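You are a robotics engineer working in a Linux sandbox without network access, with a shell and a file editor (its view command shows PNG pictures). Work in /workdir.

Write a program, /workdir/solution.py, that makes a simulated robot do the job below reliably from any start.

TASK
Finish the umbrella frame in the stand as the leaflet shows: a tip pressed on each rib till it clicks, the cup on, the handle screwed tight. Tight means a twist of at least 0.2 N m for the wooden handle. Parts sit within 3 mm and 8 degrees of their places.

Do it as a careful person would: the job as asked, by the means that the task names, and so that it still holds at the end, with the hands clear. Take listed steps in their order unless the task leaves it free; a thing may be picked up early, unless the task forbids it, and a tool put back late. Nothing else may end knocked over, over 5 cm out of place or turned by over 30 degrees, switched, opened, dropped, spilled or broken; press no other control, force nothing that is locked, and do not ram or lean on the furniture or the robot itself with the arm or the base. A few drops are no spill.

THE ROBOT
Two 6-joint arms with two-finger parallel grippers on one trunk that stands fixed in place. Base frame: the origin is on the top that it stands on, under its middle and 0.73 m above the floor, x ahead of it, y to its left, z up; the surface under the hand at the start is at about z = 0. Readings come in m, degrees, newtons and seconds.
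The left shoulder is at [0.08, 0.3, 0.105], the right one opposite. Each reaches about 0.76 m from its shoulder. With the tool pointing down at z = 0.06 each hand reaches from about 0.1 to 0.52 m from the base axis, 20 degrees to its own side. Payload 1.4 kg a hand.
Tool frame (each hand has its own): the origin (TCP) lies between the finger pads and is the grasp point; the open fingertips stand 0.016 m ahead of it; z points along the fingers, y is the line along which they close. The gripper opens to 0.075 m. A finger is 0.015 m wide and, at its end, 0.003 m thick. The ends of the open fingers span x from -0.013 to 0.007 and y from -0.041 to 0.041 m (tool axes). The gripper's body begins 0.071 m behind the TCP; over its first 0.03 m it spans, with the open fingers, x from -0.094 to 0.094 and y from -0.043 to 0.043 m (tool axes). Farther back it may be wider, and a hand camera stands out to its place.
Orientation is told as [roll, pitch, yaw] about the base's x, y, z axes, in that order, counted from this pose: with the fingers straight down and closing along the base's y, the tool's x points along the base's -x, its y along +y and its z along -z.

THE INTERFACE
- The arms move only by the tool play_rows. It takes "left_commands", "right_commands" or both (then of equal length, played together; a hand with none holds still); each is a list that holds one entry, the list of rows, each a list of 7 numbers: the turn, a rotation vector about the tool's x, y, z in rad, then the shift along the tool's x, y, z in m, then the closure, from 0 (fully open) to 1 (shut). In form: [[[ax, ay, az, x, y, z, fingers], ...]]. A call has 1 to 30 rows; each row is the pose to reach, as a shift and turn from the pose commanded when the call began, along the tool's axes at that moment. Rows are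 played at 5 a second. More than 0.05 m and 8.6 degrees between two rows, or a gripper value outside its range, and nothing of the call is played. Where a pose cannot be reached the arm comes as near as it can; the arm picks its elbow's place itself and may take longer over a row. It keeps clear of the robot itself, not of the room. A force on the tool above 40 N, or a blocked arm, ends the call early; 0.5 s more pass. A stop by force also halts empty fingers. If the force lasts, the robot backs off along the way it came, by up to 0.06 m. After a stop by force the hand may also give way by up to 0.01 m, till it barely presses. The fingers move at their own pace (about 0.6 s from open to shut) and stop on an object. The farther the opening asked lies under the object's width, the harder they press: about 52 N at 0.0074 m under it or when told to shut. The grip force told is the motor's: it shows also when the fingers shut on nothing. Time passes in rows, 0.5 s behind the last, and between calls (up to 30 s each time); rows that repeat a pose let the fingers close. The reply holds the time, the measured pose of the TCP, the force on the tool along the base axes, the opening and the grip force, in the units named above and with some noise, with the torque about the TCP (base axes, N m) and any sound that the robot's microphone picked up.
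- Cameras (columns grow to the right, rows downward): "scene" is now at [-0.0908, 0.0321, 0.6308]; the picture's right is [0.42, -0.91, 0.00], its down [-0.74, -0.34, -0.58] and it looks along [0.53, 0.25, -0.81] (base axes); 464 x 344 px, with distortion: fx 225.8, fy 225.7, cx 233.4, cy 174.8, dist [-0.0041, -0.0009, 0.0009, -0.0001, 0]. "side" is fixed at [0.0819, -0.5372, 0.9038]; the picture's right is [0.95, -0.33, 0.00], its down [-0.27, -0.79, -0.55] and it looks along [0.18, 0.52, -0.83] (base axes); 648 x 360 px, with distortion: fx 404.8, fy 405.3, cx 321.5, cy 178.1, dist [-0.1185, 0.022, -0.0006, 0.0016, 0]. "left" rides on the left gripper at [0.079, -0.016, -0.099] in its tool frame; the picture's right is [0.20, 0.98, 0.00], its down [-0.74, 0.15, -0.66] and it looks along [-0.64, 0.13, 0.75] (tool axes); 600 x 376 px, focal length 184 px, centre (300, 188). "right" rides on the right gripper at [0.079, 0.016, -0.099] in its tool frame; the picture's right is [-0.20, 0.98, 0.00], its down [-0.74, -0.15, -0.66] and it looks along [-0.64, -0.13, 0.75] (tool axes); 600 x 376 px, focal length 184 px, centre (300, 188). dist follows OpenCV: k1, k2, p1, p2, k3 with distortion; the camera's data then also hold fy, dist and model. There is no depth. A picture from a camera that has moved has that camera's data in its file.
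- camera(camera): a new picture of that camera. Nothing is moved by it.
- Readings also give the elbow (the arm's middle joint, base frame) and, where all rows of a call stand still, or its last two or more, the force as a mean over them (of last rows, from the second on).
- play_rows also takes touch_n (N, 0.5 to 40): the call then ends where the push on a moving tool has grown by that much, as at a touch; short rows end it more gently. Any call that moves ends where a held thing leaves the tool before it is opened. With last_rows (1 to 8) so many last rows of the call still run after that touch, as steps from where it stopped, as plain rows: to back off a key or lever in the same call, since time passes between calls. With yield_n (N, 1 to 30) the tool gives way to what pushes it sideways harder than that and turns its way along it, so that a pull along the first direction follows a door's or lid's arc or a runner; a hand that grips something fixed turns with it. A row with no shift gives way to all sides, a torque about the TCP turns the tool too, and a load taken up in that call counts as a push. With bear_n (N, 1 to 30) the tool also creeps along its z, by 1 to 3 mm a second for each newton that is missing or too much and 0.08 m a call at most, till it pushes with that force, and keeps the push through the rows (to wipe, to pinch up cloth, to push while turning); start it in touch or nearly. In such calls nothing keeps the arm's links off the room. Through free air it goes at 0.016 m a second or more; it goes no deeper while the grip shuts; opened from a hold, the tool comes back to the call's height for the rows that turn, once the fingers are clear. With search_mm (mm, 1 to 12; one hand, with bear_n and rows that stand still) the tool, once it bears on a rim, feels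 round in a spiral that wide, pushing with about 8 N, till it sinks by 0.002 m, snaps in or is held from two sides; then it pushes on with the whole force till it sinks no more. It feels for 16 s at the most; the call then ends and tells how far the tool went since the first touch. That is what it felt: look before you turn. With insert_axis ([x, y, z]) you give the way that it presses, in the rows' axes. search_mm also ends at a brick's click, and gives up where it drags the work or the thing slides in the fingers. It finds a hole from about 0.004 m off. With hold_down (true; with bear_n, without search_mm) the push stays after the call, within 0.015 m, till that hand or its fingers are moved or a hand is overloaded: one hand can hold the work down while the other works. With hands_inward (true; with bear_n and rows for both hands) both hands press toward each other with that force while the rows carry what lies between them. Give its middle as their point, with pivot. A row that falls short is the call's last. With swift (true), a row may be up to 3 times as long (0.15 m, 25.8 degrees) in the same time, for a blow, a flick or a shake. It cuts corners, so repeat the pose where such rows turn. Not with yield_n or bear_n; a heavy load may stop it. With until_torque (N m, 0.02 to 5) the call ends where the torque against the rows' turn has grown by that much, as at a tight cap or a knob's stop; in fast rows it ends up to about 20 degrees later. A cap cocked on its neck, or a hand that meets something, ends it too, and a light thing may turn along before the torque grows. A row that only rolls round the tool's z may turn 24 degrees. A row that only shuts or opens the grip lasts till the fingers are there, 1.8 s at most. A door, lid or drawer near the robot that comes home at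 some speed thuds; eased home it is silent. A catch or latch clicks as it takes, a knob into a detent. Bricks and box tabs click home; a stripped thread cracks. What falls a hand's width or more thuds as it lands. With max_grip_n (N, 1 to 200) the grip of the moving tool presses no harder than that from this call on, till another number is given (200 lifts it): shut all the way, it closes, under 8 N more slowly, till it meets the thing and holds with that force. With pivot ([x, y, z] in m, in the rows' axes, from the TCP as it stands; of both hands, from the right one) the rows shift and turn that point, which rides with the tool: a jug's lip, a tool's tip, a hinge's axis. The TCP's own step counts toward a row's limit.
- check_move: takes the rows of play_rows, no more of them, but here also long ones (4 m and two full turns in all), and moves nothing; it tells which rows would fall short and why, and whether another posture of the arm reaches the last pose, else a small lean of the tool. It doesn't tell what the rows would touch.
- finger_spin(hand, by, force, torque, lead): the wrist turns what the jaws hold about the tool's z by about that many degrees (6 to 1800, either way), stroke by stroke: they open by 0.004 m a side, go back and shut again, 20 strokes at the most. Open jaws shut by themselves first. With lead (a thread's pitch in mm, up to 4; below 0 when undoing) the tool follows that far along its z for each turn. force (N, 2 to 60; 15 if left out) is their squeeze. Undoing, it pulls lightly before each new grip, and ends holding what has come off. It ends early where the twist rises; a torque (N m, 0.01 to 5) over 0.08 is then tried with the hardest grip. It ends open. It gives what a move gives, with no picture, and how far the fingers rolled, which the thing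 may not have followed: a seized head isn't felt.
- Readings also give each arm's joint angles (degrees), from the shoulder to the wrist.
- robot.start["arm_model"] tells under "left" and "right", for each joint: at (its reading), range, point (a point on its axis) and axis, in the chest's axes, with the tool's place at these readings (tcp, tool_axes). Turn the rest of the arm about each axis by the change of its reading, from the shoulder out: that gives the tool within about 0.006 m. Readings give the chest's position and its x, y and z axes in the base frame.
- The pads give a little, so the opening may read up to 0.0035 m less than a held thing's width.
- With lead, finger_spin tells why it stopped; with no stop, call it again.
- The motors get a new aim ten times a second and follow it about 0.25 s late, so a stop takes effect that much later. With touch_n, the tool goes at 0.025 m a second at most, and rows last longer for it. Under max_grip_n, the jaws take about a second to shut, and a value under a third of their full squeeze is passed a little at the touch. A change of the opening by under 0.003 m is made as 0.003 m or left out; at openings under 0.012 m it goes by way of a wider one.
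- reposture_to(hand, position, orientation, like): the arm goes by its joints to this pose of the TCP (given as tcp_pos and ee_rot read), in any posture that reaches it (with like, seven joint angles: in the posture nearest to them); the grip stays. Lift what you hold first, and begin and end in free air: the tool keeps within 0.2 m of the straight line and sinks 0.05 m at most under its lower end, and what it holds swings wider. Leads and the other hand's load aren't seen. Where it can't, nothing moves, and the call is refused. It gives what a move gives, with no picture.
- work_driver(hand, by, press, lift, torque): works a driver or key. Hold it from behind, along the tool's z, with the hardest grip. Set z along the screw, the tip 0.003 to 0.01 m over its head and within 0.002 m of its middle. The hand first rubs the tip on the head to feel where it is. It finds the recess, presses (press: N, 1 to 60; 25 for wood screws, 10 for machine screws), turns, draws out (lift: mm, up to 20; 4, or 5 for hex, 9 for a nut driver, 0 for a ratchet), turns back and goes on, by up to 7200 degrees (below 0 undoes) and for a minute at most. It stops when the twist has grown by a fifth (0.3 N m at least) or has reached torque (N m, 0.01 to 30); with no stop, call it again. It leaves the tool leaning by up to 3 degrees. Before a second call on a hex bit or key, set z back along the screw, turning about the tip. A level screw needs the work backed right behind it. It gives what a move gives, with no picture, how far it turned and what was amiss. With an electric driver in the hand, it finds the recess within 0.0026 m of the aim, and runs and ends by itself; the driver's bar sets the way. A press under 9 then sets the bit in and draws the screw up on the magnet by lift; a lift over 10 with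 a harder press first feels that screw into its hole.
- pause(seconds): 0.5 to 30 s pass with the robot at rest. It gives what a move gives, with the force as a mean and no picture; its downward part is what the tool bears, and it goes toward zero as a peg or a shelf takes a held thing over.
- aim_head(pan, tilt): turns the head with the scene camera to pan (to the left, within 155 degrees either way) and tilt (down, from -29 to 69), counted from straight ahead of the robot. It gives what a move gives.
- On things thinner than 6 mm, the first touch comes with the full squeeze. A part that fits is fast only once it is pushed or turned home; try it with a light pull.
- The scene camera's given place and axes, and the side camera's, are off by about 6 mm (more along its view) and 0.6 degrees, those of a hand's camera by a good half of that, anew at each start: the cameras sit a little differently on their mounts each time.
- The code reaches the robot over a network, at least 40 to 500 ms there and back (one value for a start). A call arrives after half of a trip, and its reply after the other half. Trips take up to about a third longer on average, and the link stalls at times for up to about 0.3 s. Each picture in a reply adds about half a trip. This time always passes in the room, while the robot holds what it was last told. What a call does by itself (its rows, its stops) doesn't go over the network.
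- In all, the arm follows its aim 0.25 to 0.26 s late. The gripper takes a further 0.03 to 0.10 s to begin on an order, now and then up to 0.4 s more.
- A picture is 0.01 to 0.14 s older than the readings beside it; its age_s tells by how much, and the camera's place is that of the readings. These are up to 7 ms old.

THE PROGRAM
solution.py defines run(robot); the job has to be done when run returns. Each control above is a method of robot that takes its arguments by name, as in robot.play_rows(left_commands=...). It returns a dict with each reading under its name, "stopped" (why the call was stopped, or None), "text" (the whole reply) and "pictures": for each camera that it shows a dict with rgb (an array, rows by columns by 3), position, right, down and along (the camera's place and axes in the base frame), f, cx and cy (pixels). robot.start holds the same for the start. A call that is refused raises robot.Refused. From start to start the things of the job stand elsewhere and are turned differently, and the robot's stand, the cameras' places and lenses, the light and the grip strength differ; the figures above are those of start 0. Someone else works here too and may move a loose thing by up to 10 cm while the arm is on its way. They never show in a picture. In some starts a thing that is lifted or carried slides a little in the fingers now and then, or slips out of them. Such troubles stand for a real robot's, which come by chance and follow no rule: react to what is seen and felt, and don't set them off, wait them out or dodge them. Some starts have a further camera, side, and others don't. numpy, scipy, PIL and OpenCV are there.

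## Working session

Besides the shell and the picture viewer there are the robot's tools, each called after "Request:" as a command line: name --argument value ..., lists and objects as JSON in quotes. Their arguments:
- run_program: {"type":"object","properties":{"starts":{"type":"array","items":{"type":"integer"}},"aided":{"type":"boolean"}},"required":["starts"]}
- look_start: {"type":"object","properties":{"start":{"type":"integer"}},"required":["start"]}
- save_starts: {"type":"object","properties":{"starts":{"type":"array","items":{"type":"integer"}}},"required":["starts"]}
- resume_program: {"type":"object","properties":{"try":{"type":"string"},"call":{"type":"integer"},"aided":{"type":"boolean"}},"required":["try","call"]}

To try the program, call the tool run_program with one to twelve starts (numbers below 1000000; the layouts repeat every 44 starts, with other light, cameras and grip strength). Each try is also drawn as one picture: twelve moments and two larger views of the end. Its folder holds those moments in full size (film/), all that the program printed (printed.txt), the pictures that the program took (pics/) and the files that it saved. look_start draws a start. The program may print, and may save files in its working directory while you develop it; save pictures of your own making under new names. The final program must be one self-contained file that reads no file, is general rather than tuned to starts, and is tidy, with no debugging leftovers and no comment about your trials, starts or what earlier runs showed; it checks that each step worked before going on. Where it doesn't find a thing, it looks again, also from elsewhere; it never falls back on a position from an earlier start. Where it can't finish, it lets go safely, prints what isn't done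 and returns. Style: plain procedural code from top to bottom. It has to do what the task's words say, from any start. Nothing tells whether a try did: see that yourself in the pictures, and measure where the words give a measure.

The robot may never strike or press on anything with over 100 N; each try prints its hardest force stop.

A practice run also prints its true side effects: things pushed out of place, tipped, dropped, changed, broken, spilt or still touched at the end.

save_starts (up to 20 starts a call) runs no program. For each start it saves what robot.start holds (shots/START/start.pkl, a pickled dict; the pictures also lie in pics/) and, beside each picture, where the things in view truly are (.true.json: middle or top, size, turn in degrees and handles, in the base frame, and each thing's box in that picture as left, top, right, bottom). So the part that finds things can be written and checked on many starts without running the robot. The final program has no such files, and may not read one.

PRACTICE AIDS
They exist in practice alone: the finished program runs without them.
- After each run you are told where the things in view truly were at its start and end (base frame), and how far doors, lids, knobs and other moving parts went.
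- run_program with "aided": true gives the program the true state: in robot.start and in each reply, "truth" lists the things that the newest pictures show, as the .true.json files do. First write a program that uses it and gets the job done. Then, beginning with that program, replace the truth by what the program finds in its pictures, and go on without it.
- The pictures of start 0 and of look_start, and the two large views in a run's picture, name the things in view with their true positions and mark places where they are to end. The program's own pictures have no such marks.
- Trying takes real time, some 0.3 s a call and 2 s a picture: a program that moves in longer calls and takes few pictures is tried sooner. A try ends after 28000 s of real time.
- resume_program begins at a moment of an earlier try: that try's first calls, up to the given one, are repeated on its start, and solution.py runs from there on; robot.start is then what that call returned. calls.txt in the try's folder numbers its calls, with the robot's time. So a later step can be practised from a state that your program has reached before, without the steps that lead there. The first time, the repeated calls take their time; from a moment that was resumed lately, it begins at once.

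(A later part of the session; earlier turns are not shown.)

View /workdir/dev/a.png

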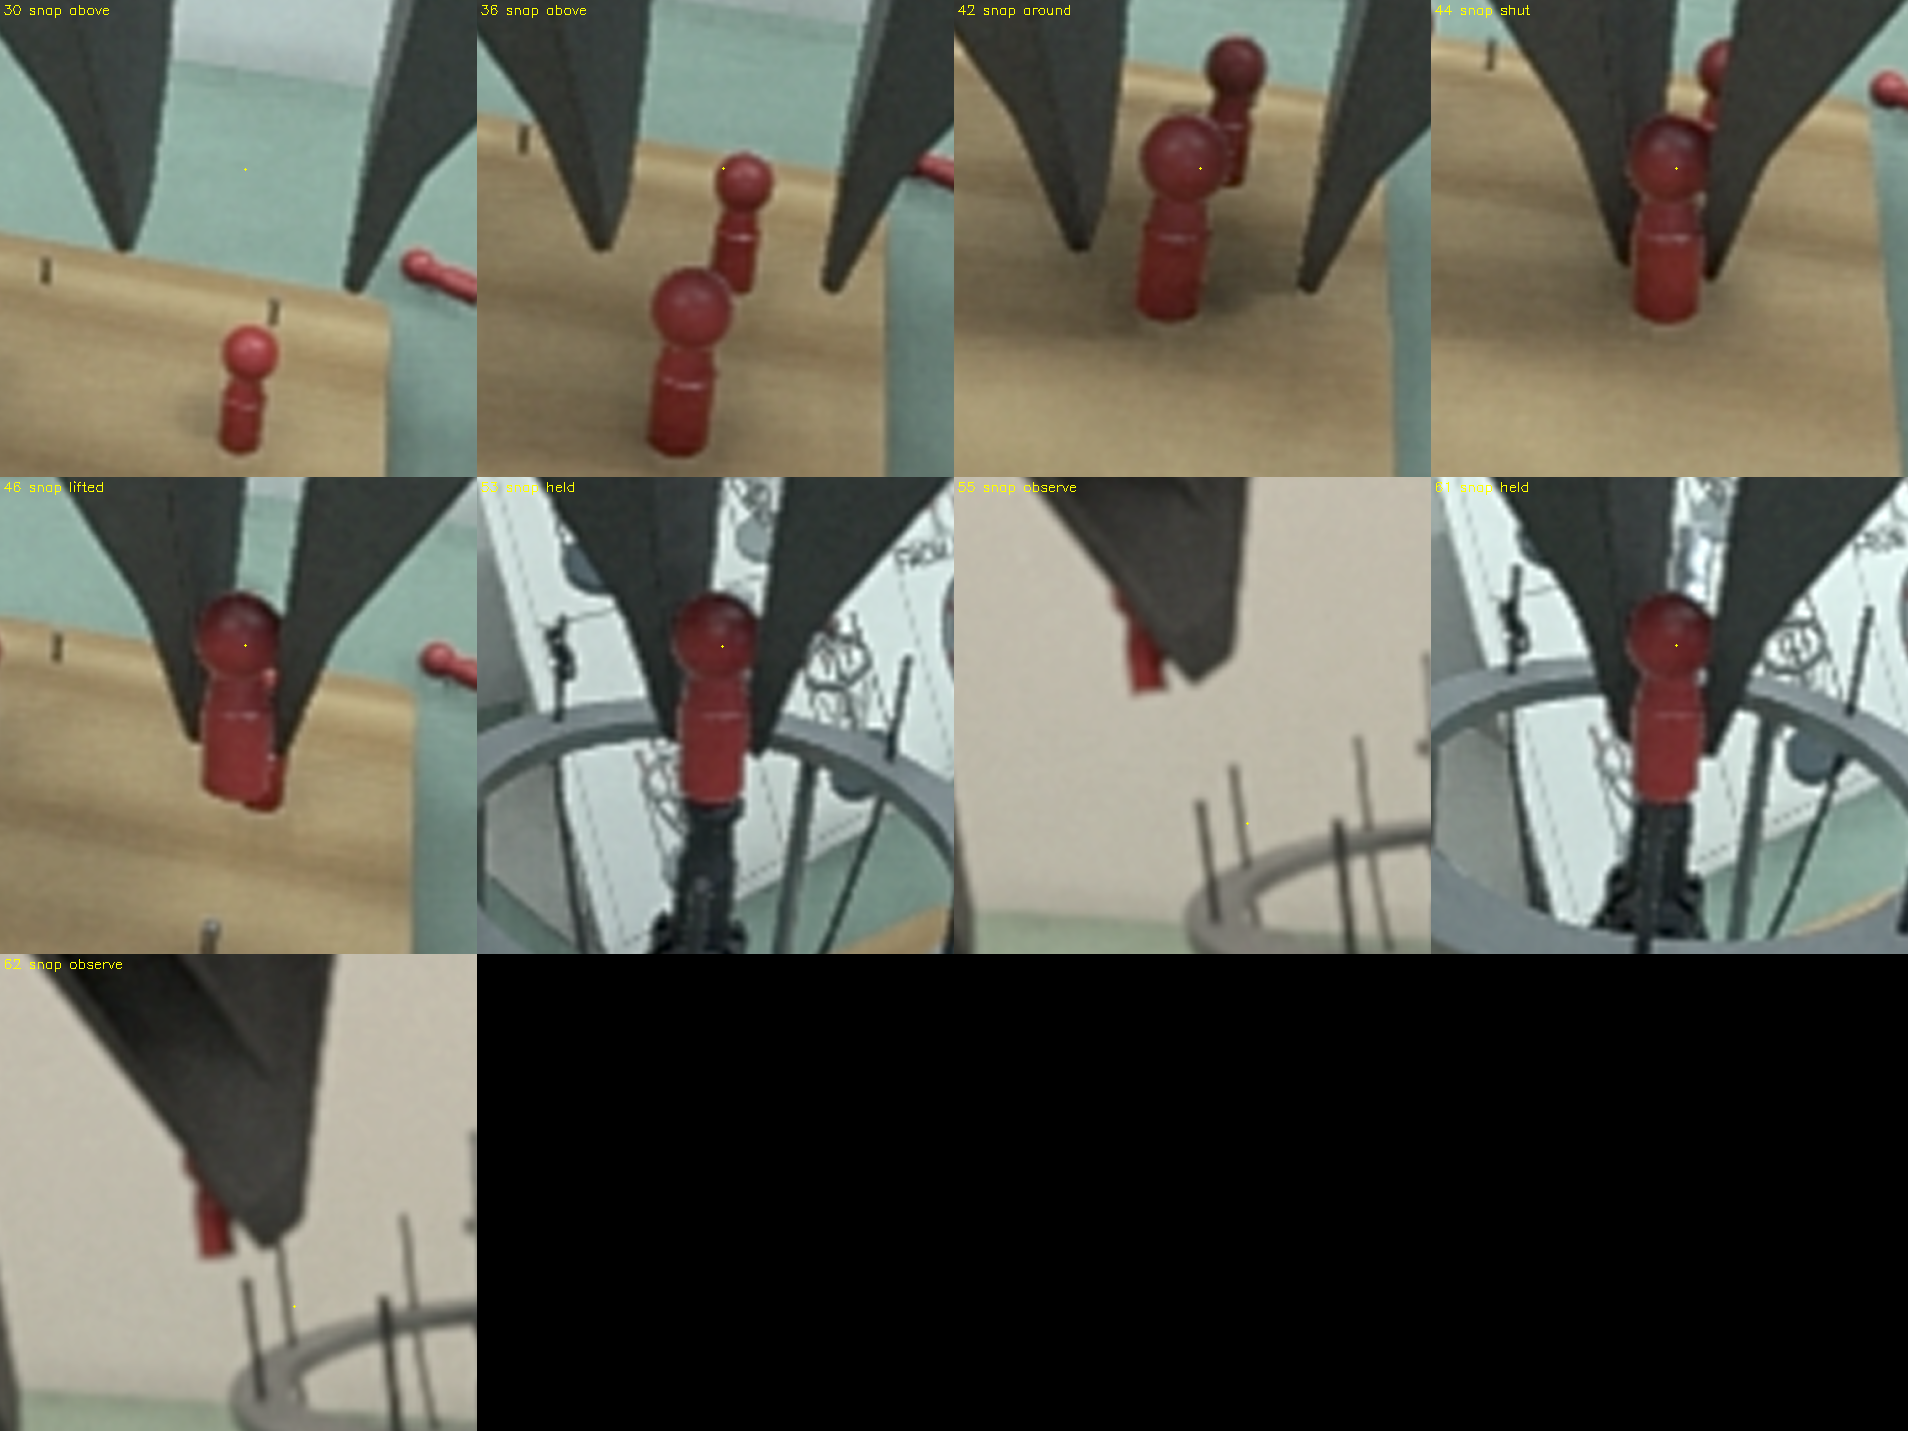

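```bash
cd /workdir; ls; ls dev runs; wc -l dev/*.py; cat dev/kin.py
```

```text
dev
pics
runs
shots
solution.py
start0
dev:
W.pkl
a.png
b.png
cal.pkl
cal1.py
common.py
core0.py
devlib.py
e1.py
e2.py
e3.py
fing.py
fit0.py
fit1.py
fit2.py
fit3.py
kin.py
sheet.py
t1.py
t2.py
t3.py
t4.py
vis.py

runs:
003_start0
004_start0
005_start0
005_start4
005_start7
006_start0
   32 dev/cal1.py
   37 dev/common.py
  177 dev/core0.py
   76 dev/devlib.py
   25 dev/e1.py
   27 dev/e2.py
   21 dev/e3.py
   39 dev/fing.py
   40 dev/fit0.py
   60 dev/fit1.py
   15 dev/fit2.py
   17 dev/fit3.py
   69 dev/kin.py
   15 dev/sheet.py
   18 dev/t1.py
   12 dev/t2.py
    9 dev/t3.py
    9 dev/t4.py
  200 dev/vis.py
  898 total
import math
import numpy as np
import cv2
from scipy.spatial.transform import Rotation
from scipy.optimize import least_squares, nnls

UP = np.array([0.0, 0.0, 1.0])
DOWN_POSE = np.diag([-1.0, 1.0, -1.0])
SIGN = {"left": 1.0, "right": -1.0}
BASE_X, BASE_Y, SHOULDER_OUT, SHOULDER_Z = 0.06, 0.3, 0.02, 0.105
UPPER, FORE, FORE_BEND, WRIST = 0.264, 0.2522, math.radians(13.76), 0.0739
TCP_FROM_WRIST = np.array([0.044, 0.0, 0.1663])
LIMITS = np.radians([[-148, 173], [-88, 118], [2, 175], [-88, 88], [2, 178], [-118, 118]])

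def rot(v):
    return cv2.Rodrigues(np.asarray(v, float))[0]
def rotvec(R):
    return Rotation.from_matrix(R).as_rotvec()
def rx(a):
    c, s = math.cos(a), math.sin(a)
    return np.array([[1, 0, 0], [0, c, -s], [0, s, c]])
def ry(a):
    c, s = math.cos(a), math.sin(a)
    return np.array([[c, 0, s], [0, 1, 0], [-s, 0, c]])
def rz(a):
    c, s = math.cos(a), math.sin(a)
    return np.array([[c, -s, 0], [s, c, 0], [0, 0, 1]])
def unit(v):
    v = np.asarray(v, float)
    return v / (np.linalg.norm(v) + 1e-12)
def tool_axes(yaw, lean):
    """level jaws; fingers lean from straight down toward heading yaw"""
    return rz(yaw) @ ry(-lean) @ DOWN_POSE

def chain(side, q):
    s = SIGN[side]
    R = rz(-s * q[0])
    sh = np.array([BASE_X, s * BASE_Y, SHOULDER_Z]) + R[:, 0] * SHOULDER_OUT
    el = sh + (R @ ry(q[1]))[:, 2] * UPPER
    wr = el + (R @ ry(q[1] + q[2] - FORE_BEND))[:, 2] * FORE
    R = R @ ry(q[1] + q[2] + q[3])
    w = wr + R[:, 2] * WRIST
    R = R @ rx(-s * (q[4] - math.pi / 2)) @ rz(-s * q[5])
    return sh, el, wr, w, w + R @ TCP_FROM_WRIST, R
def fk(side, q):
    return chain(side, q)[4:]
def ik(side, p, R):
    s = SIGN[side]
    w = p - R @ TCP_FROM_WRIST - np.array([BASE_X, s * BASE_Y, SHOULDER_Z])
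    az = math.atan2(w[1], w[0])
    M = rz(-az) @ R
    side_tilt = math.asin(max(-1, min(1, -M[1, 2])))
    pitch = math.atan2(M[0, 2], M[2, 2]) % (2 * math.pi)
    roll = math.atan2(M[1, 0], M[1, 1])
    u = math.hypot(w[0], w[1]) - SHOULDER_OUT - WRIST * math.sin(pitch)
    v = w[2] - WRIST * math.cos(pitch)
    c = (u * u + v * v - UPPER ** 2 - FORE ** 2) / (2 * UPPER * FORE)
    if abs(c) > 1:
        return None
    bend = math.acos(c)
    q2 = math.atan2(u, v) - math.atan2(FORE * math.sin(bend), UPPER + FORE * c)
    q3 = bend + FORE_BEND
    return np.array([-s * az, q2, q3, pitch - q2 - q3, math.pi / 2 - s * side_tilt, -s * roll])
def slack(q):
    return -1.0 if q is None else float(min((q - LIMITS[:, 0]).min(), (LIMITS[:, 1] - q).min()))
def joints(r, side):
    return np.radians(np.delete(r[side + "_joint angles"], 2))
def read_pose(r, side):
    return np.array(r[side + "_tcp_pos"]), Rotation.from_euler("xyz", r[side + "_ee_rot"], degrees=True).as_matrix() @ DOWN_POSE
```

```bash
cd /workdir; cat dev/vis.py
```

```text
def make_view(pic):
    rgb = np.asarray(pic["rgb"]).astype(np.float32)
    view = dict(rgb=rgb, p=np.array(pic["position"], float), f=np.array([pic["f"], pic.get("fy", pic["f"])], float),
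                c=np.array([pic["cx"] - 0.5, pic["cy"] - 0.5]), dist=np.array(pic.get("dist", np.zeros(5)), float))
    u, _, vt = np.linalg.svd(np.array([pic["right"], pic["down"], pic["along"]], float).T)
    view["R"] = u @ vt
    view["soft"] = cv2.GaussianBlur(rgb, (0, 0), 0.6)
    return view

def project(view, pts):
    X = (np.asarray(pts, float) - view["p"]) @ view["R"]
    n = X[..., :2] / np.maximum(X[..., 2:], 1e-3)
    if view["dist"].any():
        k1, k2, p1, p2, k3 = view["dist"]
        x, y = n[..., 0], n[..., 1]
        r2 = np.minimum(x * x + y * y, 2.5)
        g = 1 + r2 * (k1 + r2 * (k2 + r2 * k3))
        n = np.stack([x * g + 2 * p1 * x * y + p2 * (r2 + 2 * x * x), y * g + p1 * (r2 + 2 * y * y) + 2 * p2 * x * y], -1)
    return n * view["f"] + view["c"]

def ray(view, uv):
    n = (np.asarray(uv, float).reshape(-1, 2) - view["c"]) / view["f"]
    if view["dist"].any():
        n = cv2.undistortPoints(n[:, None], np.eye(3), view["dist"])[:, 0]
    d = np.c_[n, np.ones(len(n))] @ view["R"].T
    return (d / np.linalg.norm(d, axis=1, keepdims=True)).reshape(np.shape(uv)[:-1] + (3,))

def on_level(view, uv, z):
    d = ray(view, uv)
    return view["p"] + d * ((z - view["p"][2]) / np.minimum(d[..., 2:], -1e-3))

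def sample(img, uv):
    uv = np.asarray(uv, np.float32)
    flat = uv.reshape(-1, uv.shape[-2], 2) if uv.ndim > 2 else uv[None]
    out = cv2.remap(img, flat[..., 0], flat[..., 1], cv2.INTER_LINEAR, borderMode=cv2.BORDER_REPLICATE)
    return out.reshape(uv.shape[:-1] + img.shape[2:])

def inside(view, uv, margin=3):
    h, w = view["rgb"].shape[:2]
    return (uv[..., 0] > margin) & (uv[..., 0] < w - 1 - margin) & (uv[..., 1] > margin) & (uv[..., 1] < h - 1 - margin)

def normals(view, pts, tans):
    uv = project(view, pts)
    t = project(view, pts + tans * 1e-4) - uv
    t /= np.linalg.norm(t, axis=1, keepdims=True) + 1e-12
    return uv, np.c_[-t[:, 1], t[:, 0]]

STAND = dict(Ro=0.0667, Ri=0.0528, zt=0.1567, zb=0.1512, Rr=0.060, ztop=0.185, rr=0.0013, Rp=0.063, rp=0.0028, Rb=0.072, hb=0.014, zc=0.19, rs=0.0037)

def stand_sites(eye, G=STAND):
    """points, tangents, half widths (0: a step edge), group; in the stand's frame"""
    out = []
    def add(p, t, w, g):
        p = np.atleast_2d(p)
        out.append(np.c_[p, np.broadcast_to(t, p.shape), np.full(len(p), w), np.full(len(p), g)])
    a = np.radians(np.arange(2.5, 360, 5))
    out_dir = np.c_[np.cos(a), np.sin(a), 0 * a]
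    tan = np.c_[-np.sin(a), np.cos(a), 0 * a]
    reach = out_dir @ eye
    for g, (R, z, ok) in enumerate([(G["Ro"], G["zt"], reach < G["Ro"]), (G["Ro"], G["zb"], reach > G["Ro"]),
                                    (G["Ri"], G["zt"], reach > G["Ri"]), (G["Ri"], G["zb"], reach < G["Ri"] - 0.02),
                                    (G["Rb"], G["hb"], reach < G["Rb"]), (G["Rb"], 0.0, reach > G["Rb"]),
                                    (G["Ro"], G["zt"], reach > G["Ro"] + 0.02), (G["Ri"], G["zt"], reach < G["Ri"] - 0.02)]):
        add(out_dir[ok] * R + UP * z, tan[ok], 0, g)
    for k in range(8):
        foot = G["Rr"] * np.array([math.cos(k * math.pi / 4), math.sin(k * math.pi / 4), 0])
        add(foot + np.linspace(G["zt"] + 0.003, G["ztop"] - 0.003, 7)[:, None] * UP, UP, G["rr"], 10 + k)
    for k in range(4):
        foot = G["Rp"] * np.array([math.cos((k + 0.25) * math.pi / 2), math.sin((k + 0.25) * math.pi / 2), 0])
        across = unit(np.cross(UP, eye - foot))
        for s in (-1, 1):
            add(foot + s * G["rp"] * across + np.linspace(0.025, G["zb"] - 0.01, 10)[:, None] * UP, UP, 0, 20 + k)
    across = unit(np.cross(UP, eye))
    for s in (-1, 1):
        add(s * G["rs"] * across + np.linspace(0.170, 0.182, 3)[:, None] * UP, UP, 0, 30)
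    S = np.vstack(out)
    return S

def ring_hides(eye, pts, G=STAND):
    hid = np.zeros(len(pts), bool)
    for z in (G["zt"], G["zb"]):
        t = (z - eye[2]) / (pts[:, 2] - eye[2] + 1e-9)
        r = np.hypot(*(eye[:2] + t[:, None] * (pts[:, :2] - eye[:2])).T)
        hid |= (t > 0) & (t < 0.93) & (r > G["Ri"] - 0.002) & (r < G["Ro"] + 0.002)
    return hid

STEPS = np.arange(-10, 10.01, 0.5)
def measure(view, pts, tans, half, sigma):
    uv, n = normals(view, pts, tans)
    t = np.c_[n[:, 1], -n[:, 0]]
    grid = uv[:, None] + STEPS[None, :, None] * n[:, None]
    prof = (sample(view["soft"], grid) + sample(view["soft"], grid + 0.7 * t[:, None]) + sample(view["soft"], grid - 0.7 * t[:, None])) / 3
    resp = np.zeros(prof.shape[:2])
    resp[:, 1:-1] = np.sqrt(((prof[:, 2:] - prof[:, :-2]) ** 2).mean(2))
    grey = prof.mean(2)
    wide = np.clip(np.round((half * view["f"][0] / np.linalg.norm(pts - view["p"], axis=1) + 1.0) * 2).astype(int), 3, 8)
    for i in np.nonzero(half > 0)[0]:
        w, g = wide[i], grey[i]
        resp[i] = 0
        resp[i, w:-w] = np.maximum(np.minimum(g[2 * w:], g[:-2 * w]) - g[w:-w], 0) * 0.3 + np.maximum((g[2 * w:] + g[:-2 * w]) / 2 - g[w:-w], 0) * 0.3
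    peak = np.zeros(resp.shape, bool)
    peak[:, 1:-1] = (resp[:, 1:-1] >= resp[:, 2:]) & (resp[:, 1:-1] > resp[:, :-2])
    strength = resp / (resp + 6)
    score = peak * strength * np.exp(-0.5 * (STEPS / sigma) ** 2)
    k = np.clip(score.argmax(1), 1, len(STEPS) - 2)
    i = np.arange(len(k))
    a, b, c = resp[i, k - 1], resp[i, k], resp[i, k + 1]
    off = STEPS[k] + 0.25 * np.clip((a - c) / np.minimum(a - 2 * b + c, -1e-6), -1, 1)
    w = strength[i, k] ** 2 * (score[i, k] > 0.01) * inside(view, uv)
    return uv + off[:, None] * n, n, w

def coarse_shift(view, pts, tans, reach):
    if "tensor" not in view:
        gx, gy = (cv2.Sobel(view["soft"], cv2.CV_32F, *d, ksize=3) / 8 for d in ((1, 0), (0, 1)))
        a, b, m = (gx * gx - gy * gy).mean(2), (2 * gx * gy).mean(2), (gx * gx + gy * gy).mean(2)
        view["tensor"] = cv2.GaussianBlur(np.dstack([a, b]) / (m + 16)[..., None], (0, 0), 1.2)
    uv, n = normals(view, pts, tans)
    ok = inside(view, uv, 0)
    pad = cv2.copyMakeBorder(view["tensor"], reach, reach, reach, reach, cv2.BORDER_CONSTANT)
    score = np.zeros((2 * reach + 1, 2 * reach + 1))
    for (u, v), (nx, ny) in zip(np.round(uv[ok]).astype(int), n[ok]):
        score += pad[v:v + 2 * reach + 1, u:u + 2 * reach + 1] @ np.array([nx * nx - ny * ny, 2 * nx * ny])
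    v, u = np.unravel_index(score.argmax(), score.shape)
    return np.array([u - reach, v - reach], float), score.max() / max(ok.sum(), 1)

def gradients(view, pts, n):
    """How many pixels each site moves along its normal for a metre's shift of its point."""
    X = (pts - view["p"]) @ view["R"]
    g = np.c_[n, -(n * X[:, :2]).sum(1) / X[:, 2]] * view["f"][0] / X[:, 2:]
    return g @ view["R"].T

def moved(view, d):
    return dict(view, p=view["p"] + d[:3], R=rot(d[3:]) @ view["R"])

def refine_view(view, prior, sig_p, sig_r, sigmas, G=STAND):
    info = np.diag([sig_p ** -2] * 3 + [sig_r ** -2] * 3)
    for sigma in sigmas:
        S = stand_sites(view["p"], G)
        S = S[~ring_hides(view["p"], S[:, :3], G)]
        q, n, w = measure(view, S[:, :3], S[:, 3:6], S[:, 6], sigma)
        for _ in range(4):
            r = ((q - project(view, S[:, :3])) * n).sum(1)
            g = gradients(view, S[:, :3], n)
            J = np.c_[-g, np.cross(g, S[:, :3] - view["p"])]
            u = w / (1 + (r / (0.35 * sigma)) ** 2) / 0.6 ** 2
            back = np.r_[prior["p"] - view["p"], rotvec(prior["R"] @ view["R"].T)]
            view = moved(view, np.linalg.solve(J.T * u @ J + info, J.T @ (u * r) + info @ back))
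    seen = inside(view, project(view, S[:, :3]))
    return view, float((w * np.exp(-(r / 0.5) ** 2)).sum() / max(seen.sum(), 60))

def locate_view(view, sig_p, sig_r, G=STAND):
    S = stand_sites(view["p"], G)
    S = S[~ring_hides(view["p"], S[:, :3], G)]
    aim = UP * 0.15 - view["p"]
    reach = int(view["f"][0] * 2.2 * math.hypot(sig_r, sig_p / np.linalg.norm(aim))) + 3
    coarse_shift(view, S[:2, :3], S[:2, 3:6], 1)
    starts = []
    for near in (-1.2, 0, 1.2):
        for roll in ((-1.4, 0, 1.4) if sig_r > 0.02 else (0,)):
            v = moved(view, np.r_[unit(aim) * near * sig_p, unit(aim) * roll * sig_r])
            shift, score = coarse_shift(v, S[:, :3], S[:, 3:6], reach)
            u = project(v, UP * 0.15)
            starts.append((score, moved(v, np.r_[0, 0, 0, np.cross(ray(v, u + shift), ray(v, u))])))
    starts.sort(key=lambda s: -s[0])
    fits = [refine_view(v, view, sig_p, sig_r, (3, 2, 2, 1.5, 1, 1), G) for _, v in starts[:3]]
    return max(fits, key=lambda f: f[1])

def fit_sites(view, prior, sites_of, sig_p, sig_r, sigmas):
    info = np.diag([sig_p ** -2] * 3 + [sig_r ** -2] * 3)
    for sigma in sigmas:
        S = sites_of(view)
        q, n, w = measure(view, S[:, :3], S[:, 3:6], S[:, 6], sigma)
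        for _ in range(4):
            r = ((q - project(view, S[:, :3])) * n).sum(1)
            g = gradients(view, S[:, :3], n)
            J = np.c_[-g, np.cross(g, S[:, :3] - view["p"])]
            u = w / (1 + (r / (0.35 * sigma)) ** 2) / 0.6 ** 2
            back = np.r_[prior["p"] - view["p"], rotvec(prior["R"] @ view["R"].T)]
            view = moved(view, np.linalg.solve(J.T * u @ J + info, J.T @ (u * r) + info @ back))
    seen = inside(view, project(view, S[:, :3]))
    return view, float((w * np.exp(-(r / 0.5) ** 2)).sum() / max(seen.sum(), 60))

FINGER_EDGES = np.array([
    [6.2, -39.5, 13.2, 6.3, -43.5, -8.4], [5.9, -44.9, -13.5, 6.0, -60.4, -50.2], [6.2, -61.3, -52.5, 6.4, -61.5, -58.5],
    [3.6, -60.7, -60.3, -39.2, -61.0, -60.1], [-16.0, -37.5, 10.1, -69.9, -42.0, -38.0], [6.0, 39.9, 12.0, 6.3, 43.6, -10.8],
    [6.3, 45.1, -15.6, 5.9, 57.2, -43.2], [4.9, 60.3, -49.2, 5.3, 60.0, -65.5], [-24.9, 40.1, 3.6, -62.0, 45.3, -25.0],
    [-6.3, -28.6, -66.1, -6.9, -0.6, -66.0], [4.2, 5.8, -60.8, 4.7, 14.8, -61.0], [2.0, 60.4, -67.4, -18.6, 57.7, -67.1]]) / 1000

def fit_mount(view, side):
    ends = FINGER_EDGES.reshape(-1, 2, 3) * [1, SIGN[side], 1]
    S = np.array([np.r_[a + t * (b - a), unit(b - a), 0] for a, b in ends for t in np.linspace(0, 1, 8)])
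    coarse_shift(view, S[:2, :3], S[:2, 3:6], 1)
    fits = []
    for near in (-0.005, 0, 0.005):
        v = moved(view, np.r_[view["R"][:, 2] * near, 0, 0, 0])
        shift, _ = coarse_shift(v, S[:, :3], S[:, 3:6], 18)
        v = moved(v, np.r_[-v["R"][:, :2] @ shift / v["f"][0] * 0.105, 0, 0, 0])
        fits.append(fit_sites(v, view, lambda _: S, 0.003, 0.005, (4, 3, 2, 1.5, 1)))
    return max(fits, key=lambda f: f[1])
```

```bash
cd /workdir; cat dev/core0.py; cat dev/e3.py; cat dev/common.py; cat dev/sheet.py
```

```text
import pickle, builtins
LOG = open("log.txt", "w")
def print(*a):
    builtins.print(*a, file=LOG, flush=True)
np.set_printoptions(precision=4, suppress=True, linewidth=200)
S = {"log": []}
ARM = {}
BAND = np.radians([0.35, 0.7, 1.1, 1.0, 0.8, 0.8])
LASH = np.radians([0.2, 0.06, 0.06, 0.06, 0.05, 0.05])
CAL_SIGMA = np.r_[np.radians([1, 1, 1.5, 2.5, 2.5, 3]), [0.006] * 2, 0.002, [0.0015] * 3]
def note(tag, r):
    if "left_tcp_pos" in r:
        S["r"] = r
    if "truth" in r:
        S["truth"] = r["truth"]
    d = {k: v for k, v in r.items() if k != "pictures"}
    d["tag"] = tag
    d["cmd"] = {s: ARM[s]["cmd"] for s in ARM}
    d["pictures"] = {c: dict(p) for c, p in r.get("pictures", {}).items()}
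    S["log"].append(d)
    S["n"] = len(S["log"]) - 1
    return r
def dump():
    pickle.dump(S["log"], open("log.pkl", "wb"))
    pickle.dump({"ARM": ARM, "stand": S.get("stand")}, open("state.pkl", "wb"))
def begin(robot):
    S["robot"] = robot
    for side in SIGN:
        ARM[side] = dict(cmd=read_pose(robot.start, side), grip=0.0, cal=np.zeros(12), seen=[], mount=None)
    note("start", robot.start)
def model(side, q, cal):
    p, R = fk(side, q + cal[:6])
    return p + cal[6:9] + R @ cal[9:12], R
def q_now(side):
    q = ik(side, *read_pose(S["r"], side))
    return q - LASH * np.tanh((ik(side, *ARM[side]["cmd"]) - q) / 0.004)
def tool(side):
    return model(side, q_now(side), ARM[side]["cal"])
def q_for(side, p, R):
    cal = ARM[side]["cal"]
    q = ik(side, p - cal[6:9] - R @ cal[9:12], R)
    return None if q is None else q - cal[:6]
def calibrate(side):
    A = ARM[side]
    def res(cal):
        out = []
        for q, p, R in A["seen"]:
            pm, Rm = model(side, q, cal)
            out.append(np.r_[(pm - p) / 0.001, rotvec(Rm @ R.T) / 0.006])
        return np.r_[np.ravel(out), cal / CAL_SIGMA]
    A["cal"] = least_squares(res, A["cal"], loss="soft_l1", f_scale=1.5, x_scale=CAL_SIGMA).x
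def play(side, poses, grip=None, **kw):
    A = ARM[side]
    if grip is not None:
        A["grip"] = grip
    r = None
    for i in range(0, len(poses), 30):
        p0, R0 = A["cmd"]
        rows = [[*map(float, rotvec(R0.T @ R)), *map(float, R0.T @ (p - p0)), A["grip"]] for p, R in poses[i:i + 30]]
        r = S["robot"].play_rows(**{side + "_commands": [rows]}, **kw)
        A["cmd"] = poses[i:i + 30][-1]
        if r["stopped"]:
            print("STOP", r["stopped"])
            A["cmd"] = read_pose(r, side)
        note("play", r)
        extra = [k for k in r if not k.startswith(("left", "right", "chest", "head")) and k not in ("t", "text", "stopped", "truth", "pictures")]
        if extra:
            print("   extra", {k: r[k] for k in extra})
        if r["stopped"]:
            break
    return r
def line(a, b, step=0.03, turn=7):
    v = rotvec(a[1].T @ b[1])
    n = max(1, math.ceil(np.linalg.norm(b[0] - a[0]) / step), math.ceil(math.degrees(np.linalg.norm(v)) / turn))
    return [(a[0] + (b[0] - a[0]) * k / n, a[1] @ rot(v * k / n)) for k in range(1, n + 1)]
def jline(side, qa, qb, step=0.04, turn=8):
    n = 1
    while True:
        P = [fk(side, qa + (qb - qa) * k / n) for k in range(n + 1)]
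        if all(np.linalg.norm(u[0] - v[0]) < step and np.degrees(np.linalg.norm(rotvec(u[1].T @ v[1]))) < turn for u, v in zip(P, P[1:])):
            return P[1:]
        n += 1
def go(side, p, R, hold=1, step=0.04, **kw):
    qd = q_for(side, np.array(p, float), R)
    assert slack(qd) > 0, (p, None if qd is None else np.degrees(qd))
    e = qd - q_now(side)
    P = jline(side, ik(side, *ARM[side]["cmd"]), qd + np.tanh(e / 0.002) * (BAND + LASH), step)
    return play(side, P + P[-1:] * hold, **kw)
def settle(side, p, R, n=5, tol=0.0005, verbose=False):
    qd = q_for(side, p, R)
    for i in range(n):
        q, qc = q_now(side), ik(side, *ARM[side]["cmd"])
        e, lead = qd - q, qc - q
        err = tool(side)[0] - p
        if verbose:
            print("   settle", i, "mm", np.round(err * 1000, 1), "e", np.round(np.degrees(e), 2), "lead", np.round(np.degrees(lead), 2))
        if np.linalg.norm(err) < tol and np.abs(e).max() < 0.02 or i == n - 1:
            break
        # least turn of the joints that mends the position, preferring those that need not turn back
        J = np.array([(fk(side, q + d)[0] - fk(side, q)[0]) / 1e-5 for d in np.eye(6) * 1e-5]).T
        sg = np.where(lead >= 0, 1.0, -1.0)
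        A = np.vstack([J / 0.0002, np.eye(6) / 0.01]) * sg
        x, _ = nnls(A, np.r_[-err / 0.0002, e / 0.01])
        if np.linalg.norm(J @ (x * sg) + err) < max(0.0003, 0.3 * np.linalg.norm(err)):
            qn = qc + x * sg
        else:
            qn = np.where(e * lead > 0, qc + e, qd + np.sign(e) * BAND * 0.6)
        play(side, line(ARM[side]["cmd"], fk(side, qn)) + [fk(side, qn)])
    return err
def snap(cam, tag=""):
    return note("snap " + tag, S["robot"].camera(camera=cam))["pictures"][cam]
def mount(side):
    v = make_view(snap(side))
    p, R = read_pose(S["r"], side)
    v, s = fit_mount(dict(v, p=R.T @ (v["p"] - p), R=R.T @ v["R"]), side)
    ARM[side]["mount"] = (v["p"], v["R"])
    print("mount", side, v["p"], round(s, 2))
def look(side, tag=""):
    v = make_view(snap(side, tag))
    p, R = tool(side)
    mp, mR = ARM[side]["mount"]
    v = dict(v, p=p + R @ mp, R=R @ mR)
    S["log"][-1]["view"] = (v["p"], v["R"])
    S["log"][-1]["tool"] = (p, R)
    return v
def locate(side, tag="", learn=True):
    A = ARM[side]
    v = look(side, tag)
    n = len(A["seen"])
    w, s = locate_view(dict(v, p=v["p"] - S["stand"]), *((0.008, 0.06) if n == 0 else (0.005, 0.025) if n < 4 else (0.003, 0.012)))
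    w["p"] = w["p"] + S["stand"]
    mp, mR = A["mount"]
    R = w["R"] @ mR.T
    p = w["p"] - R @ mp
    print(S["n"], "locate", side, tag, round(s, 2), np.round((p - tool(side)[0]) * 1000, 1), np.round(np.degrees(rotvec(w["R"] @ v["R"].T)), 1))
    S["log"][-1]["view"] = (w["p"], w["R"])
    S["log"][-1]["tool"] = (p, R)
    if s > 0.25 and learn:
        A["seen"].append((q_now(side), p, R))
        calibrate(side)
    return w, (p, R)
def T(yaw, lean):
    return tool_axes(math.radians(yaw), math.radians(lean))
def head(yaw):
    return rz(math.radians(yaw))[:, 0]
def park(side):
    go(side, [0.15, SIGN[side] * 0.45, 0.28], T(SIGN[side] * 40, 35))
def prepare(robot):
    begin(robot)
    c = S["stand"] = np.array([t["centre"] for t in robot.start["truth"] if t["name"] == "frame stand"][0]) * [1, 1, 0]
    for side in SIGN:
        go(side, [0.28, SIGN[side] * 0.3, 0.2], T(0, 30))
        go(side, [0.28, SIGN[side] * 0.3, 0.33], T(0, 50))
        mount(side)
    S["az"] = {}
    for side in SIGN:
        az = S["az"][side] = math.degrees(math.atan2(c[1] - SIGN[side] * 0.3, c[0] - 0.06))
        for dy, lean, back, z in ((0, 35, 0.08, 0.26), (35, 35, 0.07, 0.25), (-35, 35, 0.07, 0.25), (0, 25, 0.03, 0.24), (0, 50, 0.12, 0.22)):
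            go(side, c - back * head(az + dy) + UP * z, T(az + dy, lean))
            locate(side)
        print("cal", np.degrees(ARM[side]["cal"][:6]), ARM[side]["cal"][6:] * 1000)
        go(side, [0.25, SIGN[side] * 0.3, 0.28], T(0, 35))
def truth(name, near):
    ts = [t for t in S["truth"] if name in t["name"]]
    if not ts:
        return None
    t = min(ts, key=lambda t: np.linalg.norm(np.array(t["centre"]) - near))
    return t["centre"], t["yaw"], t["tilt"]
def closure(w):
    return 1 - w / 0.075
def grip(side, w, **kw):
    r = play(side, [ARM[side]["cmd"]] * 3, grip=closure(w), **kw)
    print("grip", r[side + "_grip_width"], r[side + "_grasp_force"])
    return r
def status(side, tag=""):
    r = S["r"]
    print("  ", tag, "tool", np.round(tool(side)[0] * 1000, 1), "F", r.get(side + "_mean force", r[side + "_wrist_force"]), "M", r[side + "_moment"], "w", r[side + "_grip_width"])
def run(robot):
  try:
    prepare(robot)
    c = S["stand"]
    tip = c + [-0.025, 0.17, 0.033]
    R = T(0, 30)
    go("left", tip + UP * 0.06, R, grip=closure(0.03)); look("left", "above")
    go("left", tip + UP * 0.02, R); settle("left", tip + UP * 0.02, R, verbose=True); look("left", "above")
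    go("left", tip - UP * 0.003, R, step=0.01); settle("left", tip - UP * 0.003, R, verbose=True); look("left", "around")
    grip("left", 0); look("left", "shut"); print(truth("tip", tip)); status("left")
    go("left", tip + UP * 0.03, R, step=0.01); look("left", "lifted"); print(truth("rib tip", tip + UP * 0.03)); status("left")
    go("left", tip + UP * 0.2, R)
    az = S["az"]["left"]; R = T(az, 30)
    rib = c + 0.06 * head(135) + UP * 0.185
    go("left", rib + UP * 0.04, R); settle("left", rib + UP * 0.04, R, verbose=True)
    locate("left", "held"); status("left"); print(truth("rib tip", rib + UP * 0.04))
    go("right", rib - 0.09 * head(az + 90) + UP * 0.02, T(az + 90, 40)); locate("right", "observe")
    go("left", rib + UP * 0.024, R, step=0.01); settle("left", rib + UP * 0.024, R, verbose=True)
    locate("left", "held"); locate("right", "observe"); status("left"); print(truth("rib tip", rib + UP * 0.03), rib)
  finally:
    dump()
import sys,pickle,json,glob,os
sys.path.insert(0,'/workdir/dev')
from sheet import sheet
exec(open('/workdir/dev/kin.py').read()+open('/workdir/dev/vis.py').read())
from scipy.optimize import least_squares
np.set_printoptions(precision=3,suppress=True,linewidth=200)
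def tool_view(pic,read):
    v=make_view(pic);p,R=read
    v['p']=R.T@(v['p']-p);v['R']=R.T@v['R'];return v
def zoom(v,k,pts=(),box=None,flip=True,col=(0,255,255)):
    im=cv2.resize(v['rgb'][...,::-1].astype(np.uint8),None,fx=k,fy=k,interpolation=cv2.INTER_CUBIC)
    if len(pts):
        for u in project(v,np.array(pts)): cv2.circle(im,tuple(((u+0.5)*k-0.5).round().astype(int)),1,col,-1)
    if box is not None:
        x0,y0,x1,y1=[int(b*k) for b in box];im=im[max(y0,0):y1,max(x0,0):x1]
    return cv2.rotate(im,cv2.ROTATE_180) if flip else im
def pics(run):
    L=pickle.load(open(f'/workdir/runs/{run}/log.pkl','rb'));last=None;out=[]
    for e in L:
        if 'left_tcp_pos' in e: last=e
        for c,p in e['pictures'].items(): out.append((c,p,last,e))
    return out
def views(run):
    L=pickle.load(open(f'/workdir/runs/{run}/log.pkl','rb'));out={}
    for i,e in enumerate(L):
        for c,p in e['pictures'].items():
            v=make_view(p);v['cam']=c;v['tag']=e['tag'];v['truth']=e.get('truth');v['n']=i
            if 'view' in e: v['p'],v['R']=e['view'];v['tool']=e.get('tool')
            out[i if i else c]=v
    return out
def crop(v,c,half,k,pts=(),gamma=1.0):
    u=project(v,np.array(c)) if len(c)==3 else np.array(c,float)
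    M=np.array([[k,0,-k*(u[0]-half)],[0,k,-k*(u[1]-half)]],float)
    im=cv2.warpAffine((255*(v['rgb'][...,::-1]/255)**gamma).astype(np.uint8),M,(int(2*half*k),)*2,flags=cv2.INTER_CUBIC)
    if len(pts):
        for q in project(v,np.array(pts)): cv2.circle(im,tuple(((q-u+half)*k).round().astype(int)),1,(0,255,255),-1)
    return cv2.rotate(im,cv2.ROTATE_180) if v.get('cam') in SIGN else im
import cv2,sys,numpy as np
def sheet(files,out,cols=2,scale=1.0,labels=None):
    ims=[cv2.imread(f) if isinstance(f,str) else f for f in files]
    ims=[cv2.resize(i,None,fx=scale,fy=scale,interpolation=cv2.INTER_CUBIC if scale>1 else cv2.INTER_AREA) for i in ims]
    h=max(i.shape[0] for i in ims);w=max(i.shape[1] for i in ims)
    rows=(len(ims)+cols-1)//cols
    o=np.zeros((rows*h,cols*w,3),np.uint8)
    for k,i in enumerate(ims):
        i=i.copy()
        lab=labels[k] if labels else (files[k][-28:] if isinstance(files[k],str) else '')
        cv2.putText(i,str(lab),(3,14),0,0.45,(0,255,255),1)
        o[k//cols*h:k//cols*h+i.shape[0],k%cols*w:k%cols*w+i.shape[1]]=i
    cv2.imwrite(out,o)
if __name__=='__main__':
    sheet(sys.argv[4:],sys.argv[1],int(sys.argv[2]),float(sys.argv[3]))
```

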